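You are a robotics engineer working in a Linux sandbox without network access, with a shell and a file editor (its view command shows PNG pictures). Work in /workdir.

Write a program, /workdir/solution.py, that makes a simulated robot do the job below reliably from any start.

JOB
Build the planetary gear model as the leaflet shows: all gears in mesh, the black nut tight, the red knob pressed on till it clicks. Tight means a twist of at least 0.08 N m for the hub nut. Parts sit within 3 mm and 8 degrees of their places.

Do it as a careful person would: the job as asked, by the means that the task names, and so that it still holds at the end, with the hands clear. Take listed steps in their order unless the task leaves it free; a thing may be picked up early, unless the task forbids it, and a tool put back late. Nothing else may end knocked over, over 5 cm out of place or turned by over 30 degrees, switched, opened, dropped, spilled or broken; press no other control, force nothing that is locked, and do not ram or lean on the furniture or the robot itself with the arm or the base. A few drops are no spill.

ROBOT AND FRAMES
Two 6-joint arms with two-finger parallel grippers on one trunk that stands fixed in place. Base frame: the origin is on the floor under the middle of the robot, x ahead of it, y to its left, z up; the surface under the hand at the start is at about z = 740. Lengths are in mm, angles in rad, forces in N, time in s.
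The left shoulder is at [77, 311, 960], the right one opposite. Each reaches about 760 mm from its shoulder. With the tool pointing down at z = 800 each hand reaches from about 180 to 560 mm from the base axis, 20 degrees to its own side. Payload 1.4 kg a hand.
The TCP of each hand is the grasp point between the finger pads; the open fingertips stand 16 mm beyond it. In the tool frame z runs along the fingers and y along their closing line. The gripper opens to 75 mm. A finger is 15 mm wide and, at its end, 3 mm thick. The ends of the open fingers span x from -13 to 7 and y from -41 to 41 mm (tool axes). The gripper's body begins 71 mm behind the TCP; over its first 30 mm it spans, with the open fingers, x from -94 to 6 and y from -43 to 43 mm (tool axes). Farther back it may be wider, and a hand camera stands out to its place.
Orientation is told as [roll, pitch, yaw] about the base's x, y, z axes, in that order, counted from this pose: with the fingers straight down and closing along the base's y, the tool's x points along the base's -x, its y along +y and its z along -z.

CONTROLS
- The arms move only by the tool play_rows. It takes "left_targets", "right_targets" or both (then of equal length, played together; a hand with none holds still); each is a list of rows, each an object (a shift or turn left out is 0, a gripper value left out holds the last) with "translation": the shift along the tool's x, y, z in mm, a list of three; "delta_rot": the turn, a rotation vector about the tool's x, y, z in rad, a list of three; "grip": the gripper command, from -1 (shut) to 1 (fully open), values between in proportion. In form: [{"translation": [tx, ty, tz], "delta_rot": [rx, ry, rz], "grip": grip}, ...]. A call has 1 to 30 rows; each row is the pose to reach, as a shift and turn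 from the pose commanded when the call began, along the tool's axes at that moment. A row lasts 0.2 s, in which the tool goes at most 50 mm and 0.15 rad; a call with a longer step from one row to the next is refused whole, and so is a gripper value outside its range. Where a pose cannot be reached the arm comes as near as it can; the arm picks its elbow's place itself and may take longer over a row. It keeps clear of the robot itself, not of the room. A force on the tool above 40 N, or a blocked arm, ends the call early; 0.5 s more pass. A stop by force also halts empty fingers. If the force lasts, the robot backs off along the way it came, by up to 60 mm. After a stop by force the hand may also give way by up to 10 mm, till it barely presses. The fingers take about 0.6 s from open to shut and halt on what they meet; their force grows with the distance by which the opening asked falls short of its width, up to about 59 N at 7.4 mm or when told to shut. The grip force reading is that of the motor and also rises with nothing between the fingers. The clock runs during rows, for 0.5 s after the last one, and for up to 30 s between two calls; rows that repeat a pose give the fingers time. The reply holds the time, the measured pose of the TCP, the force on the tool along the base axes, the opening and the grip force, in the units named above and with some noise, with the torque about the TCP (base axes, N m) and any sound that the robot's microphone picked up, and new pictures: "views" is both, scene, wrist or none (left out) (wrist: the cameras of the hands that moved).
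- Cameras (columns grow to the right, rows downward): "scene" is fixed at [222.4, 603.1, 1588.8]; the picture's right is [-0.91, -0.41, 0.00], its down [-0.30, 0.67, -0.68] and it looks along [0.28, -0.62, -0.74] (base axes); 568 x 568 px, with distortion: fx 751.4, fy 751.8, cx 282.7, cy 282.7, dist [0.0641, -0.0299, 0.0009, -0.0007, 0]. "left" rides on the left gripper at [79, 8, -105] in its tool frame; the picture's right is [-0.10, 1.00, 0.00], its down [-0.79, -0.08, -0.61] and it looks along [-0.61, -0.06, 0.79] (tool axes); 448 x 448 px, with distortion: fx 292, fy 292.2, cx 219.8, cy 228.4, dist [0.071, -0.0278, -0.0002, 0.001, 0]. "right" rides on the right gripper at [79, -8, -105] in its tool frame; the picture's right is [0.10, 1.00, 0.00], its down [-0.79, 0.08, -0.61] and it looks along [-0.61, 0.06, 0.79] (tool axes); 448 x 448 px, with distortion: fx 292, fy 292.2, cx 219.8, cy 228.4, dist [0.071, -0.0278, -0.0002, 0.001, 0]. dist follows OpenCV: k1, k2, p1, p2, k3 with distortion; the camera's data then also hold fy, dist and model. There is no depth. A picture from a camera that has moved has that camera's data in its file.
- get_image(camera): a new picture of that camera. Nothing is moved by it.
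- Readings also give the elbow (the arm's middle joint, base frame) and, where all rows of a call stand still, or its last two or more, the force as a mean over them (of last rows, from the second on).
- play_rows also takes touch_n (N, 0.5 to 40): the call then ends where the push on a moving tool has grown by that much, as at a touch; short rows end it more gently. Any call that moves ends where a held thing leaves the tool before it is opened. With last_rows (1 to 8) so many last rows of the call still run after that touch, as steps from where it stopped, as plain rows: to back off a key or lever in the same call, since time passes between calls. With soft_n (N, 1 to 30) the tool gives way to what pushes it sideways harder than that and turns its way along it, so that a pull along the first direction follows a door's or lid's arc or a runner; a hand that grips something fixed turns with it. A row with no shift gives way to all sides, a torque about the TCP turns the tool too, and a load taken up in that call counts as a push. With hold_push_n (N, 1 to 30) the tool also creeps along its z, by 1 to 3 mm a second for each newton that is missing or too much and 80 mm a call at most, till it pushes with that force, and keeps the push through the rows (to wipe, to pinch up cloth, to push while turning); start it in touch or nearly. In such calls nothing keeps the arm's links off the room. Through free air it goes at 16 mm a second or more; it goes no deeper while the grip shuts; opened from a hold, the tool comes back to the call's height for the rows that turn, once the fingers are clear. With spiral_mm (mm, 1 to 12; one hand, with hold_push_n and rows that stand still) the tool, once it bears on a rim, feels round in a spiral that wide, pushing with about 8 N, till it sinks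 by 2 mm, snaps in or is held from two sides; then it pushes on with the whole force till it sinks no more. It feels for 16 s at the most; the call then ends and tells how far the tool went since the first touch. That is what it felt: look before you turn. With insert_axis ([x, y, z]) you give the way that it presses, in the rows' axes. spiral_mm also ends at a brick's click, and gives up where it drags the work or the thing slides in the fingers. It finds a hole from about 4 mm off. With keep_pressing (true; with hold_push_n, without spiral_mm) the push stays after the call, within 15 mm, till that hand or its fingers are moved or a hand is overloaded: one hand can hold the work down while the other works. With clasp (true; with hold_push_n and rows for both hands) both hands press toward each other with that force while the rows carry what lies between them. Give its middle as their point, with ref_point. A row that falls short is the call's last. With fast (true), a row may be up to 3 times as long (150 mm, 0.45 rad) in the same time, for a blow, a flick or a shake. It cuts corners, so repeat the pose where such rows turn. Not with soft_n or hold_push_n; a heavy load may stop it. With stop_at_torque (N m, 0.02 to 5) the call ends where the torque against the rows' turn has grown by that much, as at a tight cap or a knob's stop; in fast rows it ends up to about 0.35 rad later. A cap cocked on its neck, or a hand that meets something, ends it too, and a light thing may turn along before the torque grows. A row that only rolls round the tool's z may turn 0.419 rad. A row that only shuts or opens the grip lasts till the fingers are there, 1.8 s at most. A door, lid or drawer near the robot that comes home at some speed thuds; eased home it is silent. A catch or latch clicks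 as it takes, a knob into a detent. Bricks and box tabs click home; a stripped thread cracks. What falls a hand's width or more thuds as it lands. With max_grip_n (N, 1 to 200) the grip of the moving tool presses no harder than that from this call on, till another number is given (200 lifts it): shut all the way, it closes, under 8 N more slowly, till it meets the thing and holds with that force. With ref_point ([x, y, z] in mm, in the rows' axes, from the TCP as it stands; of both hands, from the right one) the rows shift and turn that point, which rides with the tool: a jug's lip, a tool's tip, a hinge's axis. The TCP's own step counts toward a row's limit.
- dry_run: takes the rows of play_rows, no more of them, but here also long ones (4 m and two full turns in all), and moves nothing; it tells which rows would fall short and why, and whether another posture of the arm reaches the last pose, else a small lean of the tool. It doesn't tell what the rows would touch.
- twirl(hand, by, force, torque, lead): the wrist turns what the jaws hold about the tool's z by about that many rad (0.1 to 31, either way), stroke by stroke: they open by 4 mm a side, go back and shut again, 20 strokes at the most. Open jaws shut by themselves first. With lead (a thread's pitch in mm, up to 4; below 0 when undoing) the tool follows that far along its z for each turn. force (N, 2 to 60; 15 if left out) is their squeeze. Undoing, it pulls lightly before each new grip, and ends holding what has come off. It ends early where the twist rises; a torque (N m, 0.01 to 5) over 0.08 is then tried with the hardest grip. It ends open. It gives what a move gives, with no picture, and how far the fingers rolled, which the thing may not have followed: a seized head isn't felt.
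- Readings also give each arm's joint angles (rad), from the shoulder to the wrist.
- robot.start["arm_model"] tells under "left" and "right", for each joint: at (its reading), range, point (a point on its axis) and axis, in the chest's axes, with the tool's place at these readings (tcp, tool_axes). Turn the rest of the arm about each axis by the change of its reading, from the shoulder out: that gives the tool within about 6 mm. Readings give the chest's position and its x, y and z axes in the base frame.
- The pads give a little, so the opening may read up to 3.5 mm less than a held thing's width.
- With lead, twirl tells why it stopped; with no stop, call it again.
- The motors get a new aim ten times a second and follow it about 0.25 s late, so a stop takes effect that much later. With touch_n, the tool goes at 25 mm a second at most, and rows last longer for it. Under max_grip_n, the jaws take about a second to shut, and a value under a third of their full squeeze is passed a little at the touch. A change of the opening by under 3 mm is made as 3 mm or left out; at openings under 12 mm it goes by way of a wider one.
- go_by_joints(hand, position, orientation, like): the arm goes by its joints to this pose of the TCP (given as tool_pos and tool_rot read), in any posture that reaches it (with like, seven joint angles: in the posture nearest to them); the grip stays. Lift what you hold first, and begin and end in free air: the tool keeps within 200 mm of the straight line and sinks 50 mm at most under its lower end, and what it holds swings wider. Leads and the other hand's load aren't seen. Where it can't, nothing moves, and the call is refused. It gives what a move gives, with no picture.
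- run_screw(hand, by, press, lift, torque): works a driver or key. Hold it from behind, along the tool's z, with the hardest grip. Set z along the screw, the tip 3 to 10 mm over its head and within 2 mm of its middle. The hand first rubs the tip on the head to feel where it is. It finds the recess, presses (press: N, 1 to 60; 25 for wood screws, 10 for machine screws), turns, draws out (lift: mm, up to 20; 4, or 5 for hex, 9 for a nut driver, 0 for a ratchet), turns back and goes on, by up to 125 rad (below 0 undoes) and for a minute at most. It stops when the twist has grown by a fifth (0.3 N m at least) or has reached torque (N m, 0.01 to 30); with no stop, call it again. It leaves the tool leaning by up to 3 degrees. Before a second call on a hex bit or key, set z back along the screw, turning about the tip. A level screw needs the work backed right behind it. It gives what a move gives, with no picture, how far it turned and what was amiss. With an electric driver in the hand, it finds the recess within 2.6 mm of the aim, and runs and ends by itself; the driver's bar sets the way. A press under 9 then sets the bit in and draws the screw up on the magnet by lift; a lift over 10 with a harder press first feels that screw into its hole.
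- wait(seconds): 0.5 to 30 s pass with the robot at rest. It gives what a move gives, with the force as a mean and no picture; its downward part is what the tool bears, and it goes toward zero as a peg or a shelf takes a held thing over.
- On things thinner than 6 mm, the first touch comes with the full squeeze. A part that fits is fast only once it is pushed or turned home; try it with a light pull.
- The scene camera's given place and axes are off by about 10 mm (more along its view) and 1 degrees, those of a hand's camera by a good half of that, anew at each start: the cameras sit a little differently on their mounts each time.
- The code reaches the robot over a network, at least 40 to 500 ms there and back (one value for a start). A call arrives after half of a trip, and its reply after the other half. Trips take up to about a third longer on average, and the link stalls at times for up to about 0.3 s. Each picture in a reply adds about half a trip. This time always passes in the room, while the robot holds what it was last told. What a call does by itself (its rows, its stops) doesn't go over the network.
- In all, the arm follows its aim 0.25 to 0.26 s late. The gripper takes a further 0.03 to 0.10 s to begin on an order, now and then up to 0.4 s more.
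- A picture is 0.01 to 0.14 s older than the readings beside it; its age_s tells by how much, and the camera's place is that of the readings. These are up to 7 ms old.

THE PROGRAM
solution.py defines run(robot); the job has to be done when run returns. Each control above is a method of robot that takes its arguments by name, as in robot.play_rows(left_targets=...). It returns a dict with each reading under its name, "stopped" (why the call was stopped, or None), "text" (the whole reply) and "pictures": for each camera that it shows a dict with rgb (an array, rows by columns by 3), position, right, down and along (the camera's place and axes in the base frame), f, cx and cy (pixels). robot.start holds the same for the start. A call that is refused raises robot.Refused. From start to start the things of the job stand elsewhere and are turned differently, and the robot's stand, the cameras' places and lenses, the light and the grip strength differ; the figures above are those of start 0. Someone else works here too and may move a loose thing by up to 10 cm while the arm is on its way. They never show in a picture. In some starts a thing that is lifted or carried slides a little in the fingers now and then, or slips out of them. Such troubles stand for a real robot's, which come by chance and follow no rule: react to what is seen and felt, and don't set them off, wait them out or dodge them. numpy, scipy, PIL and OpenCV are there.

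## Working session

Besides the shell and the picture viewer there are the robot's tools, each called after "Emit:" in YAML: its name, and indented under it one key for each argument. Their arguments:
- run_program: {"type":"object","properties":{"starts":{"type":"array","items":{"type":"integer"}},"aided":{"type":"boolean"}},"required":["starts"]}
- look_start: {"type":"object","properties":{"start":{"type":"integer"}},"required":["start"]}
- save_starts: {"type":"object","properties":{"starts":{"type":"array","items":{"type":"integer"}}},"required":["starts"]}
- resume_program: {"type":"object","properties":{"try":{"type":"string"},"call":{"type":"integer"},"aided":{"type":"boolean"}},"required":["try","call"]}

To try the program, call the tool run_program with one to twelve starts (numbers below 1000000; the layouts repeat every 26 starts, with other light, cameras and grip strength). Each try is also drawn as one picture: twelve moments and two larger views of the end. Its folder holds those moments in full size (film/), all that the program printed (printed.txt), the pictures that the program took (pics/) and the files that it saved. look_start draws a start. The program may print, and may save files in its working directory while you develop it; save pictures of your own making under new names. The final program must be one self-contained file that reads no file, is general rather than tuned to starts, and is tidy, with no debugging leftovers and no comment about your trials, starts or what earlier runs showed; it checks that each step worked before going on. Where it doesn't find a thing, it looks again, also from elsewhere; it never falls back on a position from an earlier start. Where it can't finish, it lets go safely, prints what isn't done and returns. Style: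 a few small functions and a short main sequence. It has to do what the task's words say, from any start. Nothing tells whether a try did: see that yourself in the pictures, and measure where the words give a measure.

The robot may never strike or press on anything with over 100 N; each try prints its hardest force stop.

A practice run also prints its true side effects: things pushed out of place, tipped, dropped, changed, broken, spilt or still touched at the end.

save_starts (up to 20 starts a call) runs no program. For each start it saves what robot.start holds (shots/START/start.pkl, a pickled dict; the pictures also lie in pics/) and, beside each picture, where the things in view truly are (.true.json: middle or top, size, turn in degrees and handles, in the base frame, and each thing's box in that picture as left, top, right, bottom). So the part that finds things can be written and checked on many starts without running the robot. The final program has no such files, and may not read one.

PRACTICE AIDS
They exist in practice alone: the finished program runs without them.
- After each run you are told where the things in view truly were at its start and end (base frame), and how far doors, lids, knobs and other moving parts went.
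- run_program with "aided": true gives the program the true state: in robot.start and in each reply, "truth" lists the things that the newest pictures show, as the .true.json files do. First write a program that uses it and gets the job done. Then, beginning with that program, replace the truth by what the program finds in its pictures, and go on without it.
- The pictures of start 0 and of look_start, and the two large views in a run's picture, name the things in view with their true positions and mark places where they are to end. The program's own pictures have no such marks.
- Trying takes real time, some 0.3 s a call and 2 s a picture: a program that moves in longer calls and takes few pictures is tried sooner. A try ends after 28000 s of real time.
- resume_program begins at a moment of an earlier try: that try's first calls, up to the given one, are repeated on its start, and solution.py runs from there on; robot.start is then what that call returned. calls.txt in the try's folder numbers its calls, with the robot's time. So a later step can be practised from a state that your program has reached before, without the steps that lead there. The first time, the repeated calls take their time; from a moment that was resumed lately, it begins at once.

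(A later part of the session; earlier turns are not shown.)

Emit:
resume_program:
  try: "030_start64"
  call: 206
  aided: true

```text
start 64: the program ran to its end; ended at 569 s after 78 calls; force stops 0; side effects: none; picture: runs/031_start64/film.png
truly, at the start (base frame, mm): gear base middle [587.0, 63.0, 772.0], turned 6.0 degrees; ball bearing middle [460.0, 312.0, 755.0], turned -90.0 degrees; planet gear middle [597.0, 216.0, 748.0], turned -171.0 degrees; ball bearing middle [460.0, 260.0, 755.0], turned -90.0 degrees; planet gear middle [323.0, 230.0, 748.0], turned -169.0 degrees; ball bearing middle [460.0, 208.0, 755.0], turned -93.0 degrees; planet gear middle [528.0, 204.0, 748.0], turned -19.0 degrees; sun gear middle [381.0, 81.0, 758.0], turned 138.0 degrees; ring gear middle [549.0, -124.0, 747.0], turned -98.0 degrees; three-armed keeper middle [549.0, 372.0, 744.0], turned 102.0 degrees; crank arm middle [525.0, -288.0, 750.0], turned 63.0 degrees; hub nut middle [410.0, -174.0, 747.0], turned -3.0 degrees; crank knob middle [442.0, -10.0, 749.0], turned -137.0 degrees
truly, at the end (base frame, mm): gear base middle [371.0, 472.0, 772.0], turned 59.0 degrees; ball bearing middle [340.0, 490.0, 759.0], turned -75.0 degrees; planet gear middle [597.0, 216.0, 748.0], turned -171.0 degrees; ball bearing middle [402.0, 490.0, 759.0], turned -74.0 degrees; planet gear middle [323.0, 230.0, 748.0], turned -169.0 degrees; ball bearing middle [370.0, 436.0, 759.0], turned -68.0 degrees; planet gear middle [523.0, 292.0, 748.0], turned -25.0 degrees; sun gear middle [381.0, 81.0, 758.0], turned 138.0 degrees; ring gear middle [549.0, -124.0, 747.0], turned -98.0 degrees; three-armed keeper middle [549.0, 372.0, 744.0],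 turned 102.0 degrees; crank arm middle [525.0, -288.0, 750.0], turned 63.0 degrees; hub nut middle [410.0, -174.0, 747.0], turned -3.0 degrees; crank knob middle [442.0, -10.0, 749.0], turned -137.0 degrees
```

Emit:
resume_program:
  try: "030_start64"
  call: 257
  aided: true

```text
start 64: the program ran to its end; ended at 768 s after 119 calls; force stops 0; side effects: none; picture: runs/032_start64/film.png
truly, at the start (base frame, mm): gear base middle [587.0, 63.0, 772.0], turned 6.0 degrees; ball bearing middle [460.0, 312.0, 755.0], turned -90.0 degrees; planet gear middle [597.0, 216.0, 748.0], turned -171.0 degrees; ball bearing middle [460.0, 260.0, 755.0], turned -90.0 degrees; planet gear middle [323.0, 230.0, 748.0], turned -169.0 degrees; ball bearing middle [460.0, 208.0, 755.0], turned -93.0 degrees; planet gear middle [528.0, 204.0, 748.0], turned -19.0 degrees; sun gear middle [381.0, 81.0, 758.0], turned 138.0 degrees; ring gear middle [549.0, -124.0, 747.0], turned -98.0 degrees; three-armed keeper middle [549.0, 372.0, 744.0], turned 102.0 degrees; crank arm middle [525.0, -288.0, 750.0], turned 63.0 degrees; hub nut middle [410.0, -174.0, 747.0], turned -3.0 degrees; crank knob middle [442.0, -10.0, 749.0], turned -137.0 degrees
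truly, at the end (base frame, mm): gear base middle [373.0, 475.0, 772.0], turned 61.0 degrees; ball bearing middle [341.0, 492.0, 759.0], turned -74.0 degrees; planet gear middle [597.0, 216.0, 748.0], turned -171.0 degrees; ball bearing middle [403.0, 493.0, 759.0], turned -73.0 degrees; planet gear middle [323.0, 230.0, 748.0], turned -169.0 degrees; ball bearing middle [373.0, 439.0, 759.0], turned -63.0 degrees; planet gear middle [523.0, 292.0, 748.0], turned -25.0 degrees; sun gear middle [381.0, 81.0, 758.0], turned 138.0 degrees; ring gear middle [549.0, -124.0, 747.0], turned -98.0 degrees; three-armed keeper middle [549.0, 372.0, 744.0], turned 102.0 degrees; crank arm middle [525.0, -288.0, 750.0], turned 63.0 degrees; hub nut middle [410.0, -174.0, 747.0], turned -3.0 degrees; crank knob middle [442.0, -10.0, 749.0], turned -137.0 degrees
```

Emit:
resume_program:
  try: "030_start72"
  call: 407
  aided: true

```text
start 72: the program ran to its end; ended at 974 s after 61 calls; force stops 0; side effects: none; picture: runs/033_start72/film.png
truly, at the start (base frame, mm): gear base middle [428.0, -72.0, 772.0], turned 83.0 degrees; ball bearing middle [460.0, 162.0, 755.0], turned -90.0 degrees; planet gear middle [750.0, 173.0, 748.0], turned -104.0 degrees; ball bearing middle [460.0, 110.0, 755.0], turned -90.0 degrees; planet gear middle [684.0, -49.0, 748.0], turned -112.0 degrees; ball bearing middle [460.0, 58.0, 755.0], turned -90.0 degrees; planet gear middle [624.0, -153.0, 748.0], turned 97.0 degrees; sun gear middle [596.0, 229.0, 758.0], turned -68.0 degrees; ring gear middle [569.0, -274.0, 747.0], turned 69.0 degrees; three-armed keeper middle [599.0, 102.0, 744.0], turned 120.0 degrees; crank arm middle [416.0, -203.0,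 750.0], turned 16.0 degrees; hub nut middle [433.0, -377.0, 747.0], turned 49.0 degrees; crank knob middle [362.0, -361.0, 749.0], turned 82.0 degrees
truly, at the end (base frame, mm): gear base middle [430.0, -76.0, 772.0], turned 86.0 degrees; ball bearing middle [450.0, -46.0, 758.0], turned -170.0 degrees; planet gear middle [451.0, -46.0, 763.0], turned -80.0 degrees; planet gear middle [394.0, -73.0, 763.0], turned 41.0 degrees; planet gear middle [445.0, -108.0, 763.0], turned -170.0 degrees; sun gear middle [596.0, 229.0, 758.0], turned -68.0 degrees; ring gear middle [569.0, -274.0, 747.0], turned 69.0 degrees; three-armed keeper middle [599.0, 102.0, 744.0], turned 120.0 degrees; crank arm middle [416.0, -203.0, 750.0], turned 16.0 degrees; hub nut middle [433.0, -377.0, 747.0], turned 49.0 degrees; crank knob middle [362.0, -361.0, 749.0], turned 82.0 degrees
```

```bash
cd /workdir; ls; ls runs | tail -20; du -sh runs; cat dev/build.sh; wc -l src/*
```

```text
__pycache__
dev
pics
runs
shots
solution.py
src
start0
view
028_start59
028_start61
028_start63
028_start66
029_start61
030_start61
030_start62
030_start64
030_start65
030_start67
030_start68
030_start69
030_start70
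030_start71
030_start72
030_start73
030_start74
031_start64
032_start64
033_start72
2.8G	runs
#!/bin/bash
# usage: build.sh [extra last file]  (dev build keeps '# dev' lines)
cd /workdir/src; cat [a-y]_*.py $1 > ../solution.py; python -m py_compile ../solution.py && wc -l ../solution.py
   84 src/a_geo.py
   71 src/b_shape.py
  133 src/c_parts.py
  227 src/d_see.py
   50 src/e_kin.py
  183 src/f_arm.py
  372 src/g_bench.py
  137 src/h_plan.py
  159 src/i_work.py
  247 src/j_build.py
   41 src/x_dev.py
   38 src/y_main.py
   14 src/z_probe.py
   14 src/z_res.py
   17 src/z_try.py
 1787 total
```

```bash
cd /workdir/src; cat a_geo.py b_shape.py c_parts.py d_see.py
```

```text
"""Builds the planetary gear model: every part is found, gripped, lined up and checked by the hand cameras."""
from collections import namedtuple
from contextlib import suppress
from copy import copy
from functools import cached_property, lru_cache, partial
from itertools import product

import cv2
import numpy as np
from scipy import ndimage
from scipy.optimize import least_squares
from scipy.spatial.transform import Rotation


# ---------------------------------------------------------------- frames (4 x 4 matrices; mm and rad)

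def turn(vector):
    return cv2.Rodrigues(np.array(vector, float))[0]


def turn_of(frame):
    return Rotation.from_matrix(frame[:3, :3]).as_rotvec()


def pose(position=(0, 0, 0), rotation=np.eye(3)):
    frame = np.eye(4)
    frame[:3, :3], frame[:3, 3] = rotation, position
    return frame


def flat(x=0.0, y=0.0, z=0.0, yaw=0.0):
    return pose([x, y, z], turn([0, 0, yaw]))


def tipped(pitch):
    return pose(rotation=turn([0, pitch, 0]))


def inv(frame):
    return pose(-frame[:3, :3].T @ frame[:3, 3], frame[:3, :3].T)


def carry(frame, points):
    return np.asarray(points, float) @ frame[:3, :3].T + frame[:3, 3]


def nudged(frame, step):
    """The frame shifted by step[:3] and turned about its own origin by step[3:], both in outer axes."""
    return pose(frame[:3, 3] + step[:3], turn(step[3:]) @ frame[:3, :3])


def gap(start, end):
    """The step that nudges start onto end."""
    return np.r_[end[:3, 3] - start[:3, 3], turn_of(end[:3, :3] @ start[:3, :3].T)]


def raised(frame, height):
    return flat(z=height) @ frame


def yaw_of(frame):
    return np.arctan2(frame[1, 0], frame[0, 0])


def tilt_of(frame):
    return np.arccos(np.clip(frame[2, 2], -1, 1))


def wrap(angle, period=2 * np.pi):
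    return (angle + period / 2) % period - period / 2


def length(vector):
    return np.linalg.norm(vector, axis=-1)


def unit(vector):
    return vector / np.maximum(length(vector), 1e-9)[..., None]


def circle(count, period=2 * np.pi):
    return np.arange(count) * period / count


# ---------------------------------------------------------------- shapes

WOOD, GREY, WHITE, BLACK, ORANGE, YELLOW, BLUE, GREEN, RED, STEEL = range(10)


class Mesh:
    """Quads and their edges, from stacks of closed loops. A solid is (loops, paint of each band)."""

    def __init__(self, *solids):
        quads, paints, ends, sides, count = [], [], [], [], 0
        for loops, paint in solids:
            bands, size = len(loops) - 1, loops.shape[1]
            ahead = np.roll(loops, -1, 1)
            index = count + np.arange(bands * size).reshape(bands, size)
            quads.append(np.stack([loops[:-1], ahead[:-1], ahead[1:], loops[1:]], 2).reshape(-1, 4, 3))
            paints.append(np.repeat(np.broadcast_to(paint, bands), size))
            for far, beside in (ahead[:-1], np.roll(index, 1, 0)), (loops[1:], np.roll(index, 1, 1)):
                ends.append(np.stack([loops[:-1], far], 2).reshape(-1, 2, 3))
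                sides.append(np.stack([index, beside], 2).reshape(-1, 2))
            count += bands * size
        self.solids = solids
        self.quads, self.paints = np.concatenate(quads), np.concatenate(paints)
        self.ends, self.sides = np.concatenate(ends), np.concatenate(sides)
        self.normals = unit(np.cross(self.quads[:, 2] - self.quads[:, 0], self.quads[:, 3] - self.quads[:, 1]))
        one, other = self.sides.T
        self.sharp = ((self.normals[one] * self.normals[other]).sum(1) < 0.8) | (self.paints[one] != self.paints[other])


def joined(placed):
    return Mesh(*[(carry(frame, loops), paint) for mesh, frame in placed for loops, paint in mesh.solids])


def lathe(profile, paint, at=(0, 0), count=36):
    """A turned solid from (radius, z) pairs: out along the bottom, up, and in along the top.
    A negative radius stands for a hexagon of that half width."""
    angles = circle(count)
    loops = []
    for radius, z in profile:
        radii = radius if radius >= 0 else -radius / np.cos(wrap(angles - np.pi / 6, np.pi / 3))
        loops.append(np.c_[at[0] + radii * np.cos(angles), at[1] + radii * np.sin(angles), np.full(count, z)])
    return np.array(loops), paint


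def stack(sections, paint, yaw=0.0):
    """A solid from (convex outline, z) sections, bottom first."""
    loops = [np.c_[outline, np.full(len(outline), z)] for outline, z in sections]
    lids = [np.tile(loop.mean(0), (len(loop), 1)) for loop in (loops[0], loops[-1])]
    return carry(flat(yaw=yaw), [lids[0], *loops, lids[1]]), paint


def slab(outline, bottom, top, paint, yaw=0.0):
    return stack([(outline, bottom), (outline, top)], paint, yaw)


def mirrored(*half):
    """A whole outline from its half at y > 0, given in order of rising x."""
    return np.r_[np.array(half) * [1, -1], np.array(half)[::-1]]


def rounded(half_x, half_y, radius):
    angles = np.linspace(0, np.pi / 2, 6)
    corner = np.c_[half_x - radius + radius * np.cos(angles), half_y - radius + radius * np.sin(angles)]
    return np.r_[corner, corner[::-1] * [-1, 1], -corner, corner[::-1] * [1, -1]]


def teeth(count, outline, height, taper, paint):
    thin = outline * [1, 0.2]
    sections = [(thin, 0), (outline, taper), (outline, height - taper), (thin, height)]
    return [stack(sections, paint, yaw) for yaw in circle(count)]


# ---------------------------------------------------------------- the hand and the parts

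TABLE, PLATE = 740.0, 15.0
PINS = [36 * np.array([np.cos(angle), np.sin(angle)]) for angle in circle(3) + np.pi / 2]
POSTS = [(-52, 0), (0, 0), (52, 0)]
TOOTH = mirrored((14.1, 2.5), (17.5, 2.2), (20.4, 0.6))
# A finger's sections in the tool's frame: z, back, front, and its inner and outer face beyond half the opening.
FINGER = [(-71, -80, 7, 2.6, 30), (-46, -55, 7, 1.8, 21.5), (-28.8, -37.6, 7, 1.25, 13.8), (-12.8, -26.6, 7, 0.75, 7.45),
          (-0.8, -19.5, 6.9, 0.4, 5.4), (7.2, -11.5, 6.9, 0.15, 4), (13.2, -4.9, 6.9, 0, 2.9), (15.7, -2, 3.5, 0, 2.4)]
PAD = np.array([-1.0, 0, 9.5])  # the middle of the round fingertip
BODY = Mesh(slab(mirrored((-94, 80), (9, 80)), -100, -46, BLACK))


def fingers(opening):
    return Mesh(*[stack([(mirrored((back, (outer - inner) / 2), (front, (outer - inner) / 2))
                          + [0, side * (opening + inner + outer) / 2], z) for z, back, front, inner, outer in FINGER], BLACK)
                  for side in (-1, 1)])


@lru_cache(64)
def hand_points(opening):
    """Points on the fingers and, with room to spare, round the gripper's body and the camera, in the tool's frame."""
    points = [(x, y, -63) for x in np.linspace(-102, 10, 11) for y in np.linspace(-50, 50, 10)]
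    points += [(x, y, z) for x, z in ((62, -84), (84, -88), (103, -101)) for y in np.linspace(-30, 30, 5)]
    for z in *range(-68, 0, 6), *range(0, 17, 2):
        back, front, inner, outer = [np.interp(z, *np.array(FINGER).T[[0, column]]) for column in range(1, 5)]
        points += [(x, side * (opening / 2 + y), z) for x in np.linspace(back, front, 7)
                   for y in (inner, (inner + outer) / 2, outer) for side in (-1, 1)]
    return np.array(points)


class Kind:
    """A sort of part: its mesh; its colours, the main one last; the turns (degrees) after which its outline repeats
    (0 if round) and after which it is the same; how many turns between those only its edges tell apart; and how it may lie."""

    def __init__(self, name, solids, colours, period, same, twins=1, rests=(np.eye(4),)):
        self.name, self.mesh, self.colours, self.rests = name, Mesh(*solids), colours, rests
        self.period, self.same, self.twins = np.radians(period), np.radians(same), twins
        self.points = np.unique(self.mesh.quads.reshape(-1, 3).round(), axis=0)
        self.middle = (self.points.min(0) + self.points.max(0)) / 2 * [period == 360, 0, 1]
        self.radius = length((self.points - self.middle)[:, :2]).max()


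BASE = Kind("base", [slab(rounded(74.2, 74.2, 7.5), 1.5, PLATE, GREY),
                     lathe([(0, PLATE), (3.8, PLATE), (3.8, 62.8), (2.9, 64), (0, 64)], STEEL, count=18),
                     *[lathe([(0, PLATE), (6, PLATE), (6, 15.4), (3.8, 15.4), (3.8, 39.8), (2.2, 41.5), (0, 41.5)], STEEL, at, 18)
                       for at in PINS]], [WHITE, BLACK, GREY], 90, 360, 4)
RACK = Kind("rack", [slab(rounded(75, 18, 4), 1.5, 5, GREY),
                     *[lathe([(0, 5), (6.4, 5), (6.4, 12), (2.7, 12), (2.7, 18), (0, 18)], GREY, at, 18) for at in POSTS]],
            [WHITE, BLACK, GREY], 180, 180)
BEARING = Kind("bearing", [lathe([(4.24, 0), (10.73, 0), (10.73, 7), (9, 7), (6.13, 7), (4.24, 7), (4.24, 0)],
                                 [STEEL, STEEL, STEEL, BLACK, STEEL, STEEL])], [GREY, BLACK], 0, 1)
PLANET = Kind("planet", [lathe([(10.8, 0), (14.6, 0), (14.6, 14), (8, 14), (8, 15.5), (4.4, 15.5), (4.4, 8), (10.8, 8), (10.8, 0)], ORANGE),
                         *teeth(12, TOOTH, 14, 2.6, ORANGE)], [ORANGE], 0, 30, 3)
SUN = Kind("sun", [lathe([(4.2, 0), (14.6, 0), (14.6, 15), (10, 15), (10, 27), (-7, 27), (-7, 35), (-6.1, 37), (-4.2, 37), (4.2, 0)], YELLOW),
                   *teeth(12, TOOTH, 15.2, 2.9, YELLOW)], [YELLOW], 0, 60, 6)
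RING = Kind("ring", [lathe([(56.9, 0), (64.5, 0), (64.5, 15), (56.9, 15), (56.9, 0)], BLUE, count=72),
                     *teeth(36, mirrored((51.3, 1), (57.2, 3.7)), 15, 2, BLUE)], [BLUE], 0, 10, 3)
KEEPER = Kind("keeper", [lathe([(10.55, 0), (17, 0), (17, 9), (10.55, 9), (10.55, 0)], WHITE),
                         *[lathe([(4.15, 0), (9.5, 0), (9.5, 9), (4.15, 9), (4.15, 0)], WHITE, at, 24) for at in PINS],
                         *[slab(mirrored((near, 6.5), (far, 6.5)), 0, 9, WHITE, yaw)
                           for yaw in circle(3) + np.pi / 2 for near, far in ((12, 31), (41, 63))]], [WHITE], 120, 120)
CRANK = Kind("crank", [lathe([(-7.3, 0), (13, 0), (13, 10), (-7.3, 10), (-7.3, 0)], GREEN),
                       slab(mirrored((9, 6.8), (57.2, 6.8), (60, 3.9)), 0, 10, GREEN),
                       lathe([(0, 10), (3, 10), (3, 19), (2, 20), (0, 20)], GREEN, (52, 0), 18)], [GREEN], 360, 360)
NUT = Kind("nut", [lathe([(4.35, 0), (8, 0), (8, 3.9), (14.25, 3.9), (14.25, 15), (4.35, 15), (4.35, 0)], BLACK)], [BLACK], 0, 1)
KNOB = Kind("knob", [lathe([(0, 11), (3.8, 11), (3.8, 0), (7.9, 0), (8, 12), (9.4, 15.5), (9.4, 22.5), (7.5, 26), (0, 26)], RED)],
            [RED], 0, 1, rests=(flat(-13, 0, 8) @ tipped(1.5), np.eye(4)))


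class Part:
    """A thing on the table. Once it is put on, its seat is its frame in the base's; it is home once that is checked."""

    def __init__(self, kind, frame, lost=False):
        self.kind, self.frame, self.seat, self.lost, self.home = kind, frame, None, lost, False

    @property
    def centre(self):
        return carry(self.frame, self.kind.middle)

    @property
    def points(self):
        return carry(self.frame, self.kind.points)

    @property
    def sunk(self):
        """How far the arms' errors make it seem to lie under the table's top."""
        return max(TABLE - self.points[:, 2].min(), 0)

    @property
    def placed(self):
        return self.kind.mesh, self.frame


def on_table(frame):
    """The frame of a part set level on the table; only the knob may lie on its side."""
    if tilt_of(frame) < 1:
        return flat(*frame[:2, 3], TABLE, yaw_of(frame))
    return flat(*carry(frame, KNOB.middle)[:2], TABLE, np.arctan2(*frame[1::-1, 2])) @ KNOB.rests[0]


def spun(kind, frame, yaw):
    """The frame of a part turned about the vertical through its middle."""
    middle = pose(carry(frame, kind.middle))
    return middle @ flat(yaw=yaw) @ inv(middle) @ frame


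def turned_like(kind, frame, old):
    """Of the frames in which the part has the same outline, the one that is turned most like the old one."""
    if tilt_of(frame) > 1:
        return frame
    yaw = yaw_of(inv(frame) @ old)
    return frame @ flat(yaw=yaw - wrap(yaw, kind.period or kind.same))


class Relief:
    """The height of the parts over the table on a grid of 1 mm, widened by a margin."""

    CORNER, SHAPE = np.array([50, -700]), (900, 1400)

    def __init__(self, parts, margin):
        quads = np.concatenate([np.zeros((0, 4, 3))] + [carry(part.frame, part.kind.mesh.quads[part.kind.mesh.normals @ part.frame[2, :3] > 0.05])
                                                        for part in parts if not part.lost])
        heights = np.full(self.SHAPE, TABLE, np.float32)
        for quad in quads[quads[:, :, 2].max(1).argsort()]:
            cv2.fillConvexPoly(heights, (quad[:, :2] - self.CORNER)[:, ::-1].round().astype(np.int32), quad[:, 2].max())
        self.heights = cv2.dilate(heights, cv2.getStructuringElement(cv2.MORPH_ELLIPSE if margin < 9 else cv2.MORPH_RECT, (2 * margin + 1,) * 2))

    def headroom(self, points):
        cells = np.clip((points[:, :2] - self.CORNER).round().astype(int), 0, np.subtract(self.SHAPE, 1))
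        return (points[:, 2] - self.heights[tuple(cells.T)]).min()


# ---------------------------------------------------------------- pictures

# Colours as log(red / green), log(blue / green) and log brightness, each less that of the table's wood.
SAMPLES = [(WOOD, 0, 0, 0), (WOOD, 0.01, 0, -0.55), (GREY, -0.22, 0.39, -0.3), (WHITE, -0.2, 0.34, 0.4),
           (BLACK, -0.2, 0.37, -1.3), (BLACK, 0, 0.05, -1.45), (ORANGE, 0.5, -0.33, -0.5), (ORANGE, 0.55, -0.33, -1.2),
           (YELLOW, 0, -0.75, -0.4), (YELLOW, 0, -0.75, -1.1), (BLUE, -0.72, 0.98, -0.5), (BLUE, -0.45, 0.85, -1.2),
           (GREEN, -0.95, -0.22, -0.7), (GREEN, -0.6, -0.25, -1.3), (RED, 0.8, 0.28, -0.6), (RED, 0.68, 0.1, -1.2)]
# MAY_LOOK[paint, colour]: how well a colour seen in a picture suits a paint in light, shade or mirror.
MAY_LOOK = np.eye(10, 9)
MAY_LOOK[[GREY, GREY, WHITE, BLACK, STEEL, STEEL, STEEL], [WHITE, BLACK, GREY, GREY, GREY, WHITE, BLACK]] = 0.8
MAY_LOOK[[ORANGE, YELLOW, BLUE, GREEN, RED, STEEL], [BLACK, BLACK, BLACK, BLACK, BLACK, WOOD]] = 0.4
WIDE = (6, 4, 2, 1, 0.7)  # pixels within which an edge is looked for, round by round
FOUND, FAINT = 0.36, 0.3  # the share of its edges that a part shows when it is found for sure, and at the least


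def tones_of(rgb):
    logs = np.log(cv2.GaussianBlur(rgb.astype(np.float32), (0, 0), 0.7) + 8)
    return np.stack([logs[..., 0] - logs[..., 1], logs[..., 2] - logs[..., 1], logs.mean(2)], 2)


def wood_in(rgb, wood=(0.2, -0.38, 4.8), spreads=(0.3, 0.15, 0.08)):
    """The tone of the table's wood in a picture, looked for within narrowing spreads of a guess."""
    tones = tones_of(rgb)[::3, ::3].reshape(-1, 3)
    for spread in spreads:
        alike = (length(tones[:, :2] - wood[:2]) < spread) & (tones[:, 2] > 4.2)
        if alike.sum() > 200:
            wood = np.median(tones[alike], 0)
    return wood


def colours_of(rgb, wood):
    samples, weight = np.array(SAMPLES), np.float32([1, 1, 0.45])
    points = (samples[:, 1:] + wood_in(rgb, wood, (0.12, 0.08))).astype(np.float32) * weight
    return samples[:, 0].astype(np.uint8)[((tones_of(rgb) * weight) @ points.T - (points ** 2).sum(1) / 2).argmax(2)]


class View:
    """A picture, its lens, where the camera stood, and the known things that hide parts of it."""

    def __init__(self, picture, wood):
        self.rgb = picture["rgb"]
        self.light = (self.rgb.astype(np.float32) / 255) ** 2.2
        self.colours = colours_of(self.rgb, wood)
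        self.focal = np.array([picture["f"], picture["fy"]])
        self.centre = np.array([picture["cx"], picture["cy"]])
        self.dist = picture["dist"]
        axes = Rotation.from_matrix(np.c_[picture["right"], picture["down"], picture["along"]])
        self.pose = pose(picture["position"], axes.as_matrix())
        self.blockers = []

    def pixels(self, local):
        x, y = np.moveaxis(local[..., :2] / np.maximum(local[..., 2:], 1.0), -1, 0)
        k1, k2, p1, p2, _ = self.dist
        r2 = np.minimum(x * x + y * y, 1.5)
        gain = 1 + k1 * r2 + k2 * r2 * r2 + np.clip(2 * p1 * y + 2 * p2 * x, -0.01, 0.01)
        return np.stack([x * gain + p2 * r2, y * gain + p1 * r2], -1) * self.focal + self.centre

    def project(self, points):
        return self.pixels(carry(inv(self.pose), points))

    @cached_property
    def open_colours(self):
        return np.where(self.shadow(self.blockers), 9, self.colours).astype(np.uint8)

    def shadow(self, placed):
        """The pixels that these meshes cover."""
        mask = np.zeros(self.colours.shape, np.uint8)
        for mesh, frame in placed:
            for quad in np.clip(self.project(carry(frame, mesh.quads)) * 4, -9000, 9000).round().astype(np.int32):
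                cv2.fillConvexPoly(mask, quad, 1, shift=2)
        return mask


def first_hits(rays, placed):
    """Depth, normal and paint of the nearest face on each ray, all in the camera's frame."""
    depth, normal, paint = np.full(len(rays), 1e5), np.zeros((len(rays), 3)), np.full(len(rays), -1)
    for mesh, frame in placed:
        quads, normals = carry(frame, mesh.quads), mesh.normals @ frame[:3, :3].T
        level = (normals * quads[:, 0]).sum(1)
        front = np.flatnonzero(level < -1e-6)
        spots = quads[front, :, :2] / np.maximum(quads[front, :, 2:], 1.0)
        (left, top), (right, bottom) = spots.min(1).T, spots.max(1).T
        ray, face = np.nonzero((rays[:, :1] > left) & (rays[:, :1] < right) & (rays[:, 1:2] > top) & (rays[:, 1:2] < bottom))
        walls = np.cross(quads[front], np.roll(quads[front], -1, 1))
        inside = (np.einsum("nkj,nj->nk", walls[face], rays[ray]) <= 1e-9).all(1)
        ray, face = ray[inside], front[face[inside]]
        reach = level[face] / (rays[ray] * normals[face]).sum(1)
        np.minimum.at(depth, ray, reach)
        first = reach <= depth[ray]
        normal[ray[first]], paint[ray[first]] = normals[face[first]], mesh.paints[face[first]]
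    return depth, normal, paint


class Edges:
    """Points on those edges of a mesh that a view should show, and the edges that it does show beside them."""

    def __init__(self, view, mesh, frame, others=(), spacing=2.0):
        self.view, local = view, inv(view.pose) @ frame
        facing = ((mesh.quads[:, 0] - inv(local)[:3, 3]) * mesh.normals).sum(1) < 0
        one, other = facing[mesh.sides.T]
        ends = carry(local, mesh.ends)
        index = np.flatnonzero(((one != other) | (mesh.sharp & one)) & (ends[:, :, 2] > 30).all(1))
        marks = np.r_[0, np.cumsum(length(np.diff(view.pixels(ends[index]), axis=1)[:, 0]))]
        steps = np.arange(0.5, marks[-1], max(spacing, marks[-1] / 2500))
        which = np.searchsorted(marks, steps) - 1
        share, index = ((steps - marks[which]) / np.diff(marks)[which])[:, None], index[which]
        points = ends[index, 0] * (1 - share) + ends[index, 1] * share
        at, across = view.pixels(points), unit(np.cross(ends[index, 0], ends[index, 1]) * [1, 1, 0])
        placed = [(m, inv(view.pose) @ f) for m, f in [(mesh, frame), *others, *view.blockers]]
        rays = np.concatenate([points / points[:, 2:] + side * across * 0.1 / view.focal[0] for side in (-1, 1)])
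        depth, normal, paint = [np.array(np.split(found, 2)) for found in first_hits(rays, placed)]
        differ = (np.abs(depth[0] - depth[1]) > 1.5) | (paint[0] != paint[1]) | ((normal[0] * normal[1]).sum(1) < 0.8)
        keep = differ & (depth.min(0) > points[:, 2] - 4) & ((at > 3) & (at < len(view.rgb) - 4)).all(1)
        self.at, self.across, self.paints = at[keep], across[keep, :2], paint[:, keep]
        self.points = carry(view.pose, points[keep])
        self.index, self.share = index[keep], share[keep]  # dev

    def slopes(self, frame):
        """Pixels across each edge for each component of a nudge of the frame."""
        here = self.view.project(self.points)
        gain = np.stack([((self.view.project(self.points + 0.01 * axis) - here) * self.across).sum(1) * 100 for axis in np.eye(3)], 1)
        return np.c_[gain, np.cross(self.points - frame[:3, 3], gain)]

    def seen(self, reach):
        """Offsets of the picture's edges across each point, and how well each suits in contrast and colours."""
        steps = np.arange(-reach - 2, reach + 2.1, 0.5)
        lines = (self.at[:, None] + steps[:, None] * self.across[:, None]).astype(np.float32)
        along = (self.across[:, None, ::-1] * [0.8, -0.8]).astype(np.float32)
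        light = sum(cv2.remap(self.view.light, lines + side * along, None, cv2.INTER_CUBIC, borderMode=cv2.BORDER_REPLICATE)
                    for side in (-1, 0, 1)) / 3
        slope = length(ndimage.gaussian_filter1d(light, 1.3, axis=1, order=1))
        before, here, after = slope[:, 3:-5], slope[:, 4:-4], slope[:, 5:-3]
        peak = (here > before) & (here >= after)
        contrast = here / (np.abs(light[:, 4:-4]).mean(2) + 0.01) ** 0.55
        colours = cv2.remap(self.view.colours, lines, None, cv2.INTER_NEAREST, borderMode=cv2.BORDER_REPLICATE)
        strength = peak * contrast ** 2 / (contrast ** 2 + 0.035 ** 2)
        for (paint, opposite), side in zip((self.paints, self.paints[::-1]), (colours[:, :-8], colours[:, 8:])):
            suits = np.where(paint[:, None] < 0, 1 - (side == opposite[:, None]), MAY_LOOK[paint[:, None], side])
            strength = strength * (0.25 + 0.75 * suits)
        return steps[4:-4] + peak * 0.25 * (before - after) / np.minimum(before - 2 * here + after, -1e-9), strength


def fit(views, mesh, frame, doubt, others=(), widths=(4, 2, 1, 0.7)):
    """The frame in which the mesh's edges best lie on those of the views, and how much of them was found.
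    The doubt is that of the first guess, as a nudge."""
    guess, prior = frame, np.diag(1 / np.array(doubt, float) ** 2)
    for width in widths:
        edges = [found for found in (Edges(view, mesh, frame, others) for view in views) if len(found.at)]
        if not edges:
            return frame, 0.0
        slopes = np.concatenate([found.slopes(frame) for found in edges])
        offsets, strength = map(np.concatenate, zip(*(found.seen(np.ceil(3 * width)) for found in edges)))
        step, back = np.zeros(6), prior @ gap(frame, guess)
        for _ in range(8):
            pull = strength * np.exp(-0.5 * ((offsets - (slopes @ step)[:, None]) / width) ** 2)
            support = pull.sum(1) / (pull.sum(1) + 0.3)
            weighted = slopes.T * support / (2 * width) ** 2
            step = np.linalg.solve(weighted @ slopes + prior, weighted @ ((pull * offsets).sum(1) / (pull.sum(1) + 1e-9)) + back)
        frame = nudged(frame, step)
    return frame, support.sum() / max(len(support), 40)


def colour_share(view, kind, frame, others):
    """How much of what should show in the part's own colour does so."""
    pixels = np.argwhere(view.shadow([(kind.mesh, frame)]))
    pixels = pixels[::len(pixels) // 600 + 1]
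    rays = np.c_[(pixels[:, ::-1] - view.centre) / view.focal, np.ones(len(pixels))]
    rays[:, :2] -= (view.pixels(rays) - pixels[:, ::-1]) / view.focal
    own, whole = (first_hits(rays, [(mesh, inv(view.pose) @ at) for mesh, at in placed]) for placed in ([(kind.mesh, frame)], [*others, *view.blockers]))
    shown = pixels[(own[0] < whole[0]) & (own[2] == kind.colours[-1])]
    return (view.colours[tuple(shown.T)] == kind.colours[-1]).sum() / max(len(shown), 10)


def shows(view, kind, frame, support, others):
    """Whether enough of a part's edges, of its colour, and of both together show. The bearing's mirroring steel suits
    many things, so it needs more; the nut's inner edges are black on black."""
    share = colour_share(view, kind, frame, others)
    least = {BEARING: (0.22, 0.3, 0.5), NUT: (0.15, 0.3, 0.42)}.get(kind, (0.22, 0.05, 0.42))
    return np.greater([support, share, support + share / 3], least).all()


def top_view(view, corner, shape, height, step):
    """The colours that the view shows in a level plane, on a grid; 9 where it shows none."""
    spots = np.stack([*(np.indices(shape) * step + np.reshape(corner, (2, 1, 1))), np.full(shape, height)], 2)
    return cv2.remap(view.open_colours, view.project(spots).astype(np.float32), None, cv2.INTER_NEAREST, borderValue=9)


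def stencil(quads, step):
    """Weights that add up to 1 over a flat shape, and to -1 over a band round it."""
    half, band = int((np.abs(quads).max() + 9) / step), np.ones((int(12 / step) | 1,) * 2)
    inside = np.zeros((2 * half + 1,) * 2, np.float32)
    for quad in ((quads[..., ::-1] / step + half) * 4).round().astype(np.int32):
        cv2.fillConvexPoly(inside, quad, 1, shift=2)
    around = cv2.dilate(inside, band) - inside
    return inside / inside.sum() - around / around.sum()


def search(view, kind, rest, centre, half, step, colours=None, count=1):
    """The best places for a part that lies like rest, within half of the centre, as (score up to 1, frame)."""
    corner, shape = np.subtract(centre[:2], half), tuple(int(2 * size / step) + 1 for size in np.broadcast_to(half, 2))
    worth = np.float32([-1] + [-0.3] * 8 + [0])
    worth[colours or kind.colours] = 1
    middle = carry(rest, kind.middle)
    level = np.median(carry(rest, kind.points)[:, 2]) if kind is not BASE else PLATE + TABLE
    plane = worth[top_view(view, corner, shape, level, step)]
    slant = np.clip((centre[:2] - view.pose[:2, 3]) / (view.pose[2, 3] - level), -2, 2)
    period = kind.period if tilt_of(rest) < 1 else np.pi
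    best, turns = np.zeros(shape, np.float32), np.zeros(shape)
    for yaw in circle(max(1, round(period / 0.13)), period) if (plane > 0).any() else []:
        quads = carry(spun(kind, rest, yaw), kind.mesh.quads) - [*middle[:2], level]
        scores = cv2.filter2D(plane, -1, stencil(quads[..., :2] + quads[..., 2:] * slant, step), borderType=cv2.BORDER_CONSTANT) / 2
        turns[scores > best], best = yaw, np.maximum(scores, best)
    found = []
    for _ in range(count):
        cell = np.unravel_index(best.argmax(), shape)
        found.append((best[cell], flat(*(corner + step * np.array(cell) - middle[:2])) @ spun(kind, rest, turns[cell])))
        cv2.circle(best, (int(cell[1]), int(cell[0])), int(max(18, kind.radius) / step), 0, -1)
    return found


def fit_part(views, kind, frame, doubt, others=(), widths=WIDE):
    """Fits a part from the guess and from each of its twins; gives the best frame and support."""
    yaws = circle(kind.twins, kind.same) if tilt_of(frame) < 1 else (0, np.pi)
    tries = [fit(views, kind.mesh, spun(kind, frame, yaw), doubt, others, widths[:-1]) for yaw in yaws]
    return fit(views, kind.mesh, max(tries, key=lambda found: found[1])[0], doubt, others, widths[-2:])
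```

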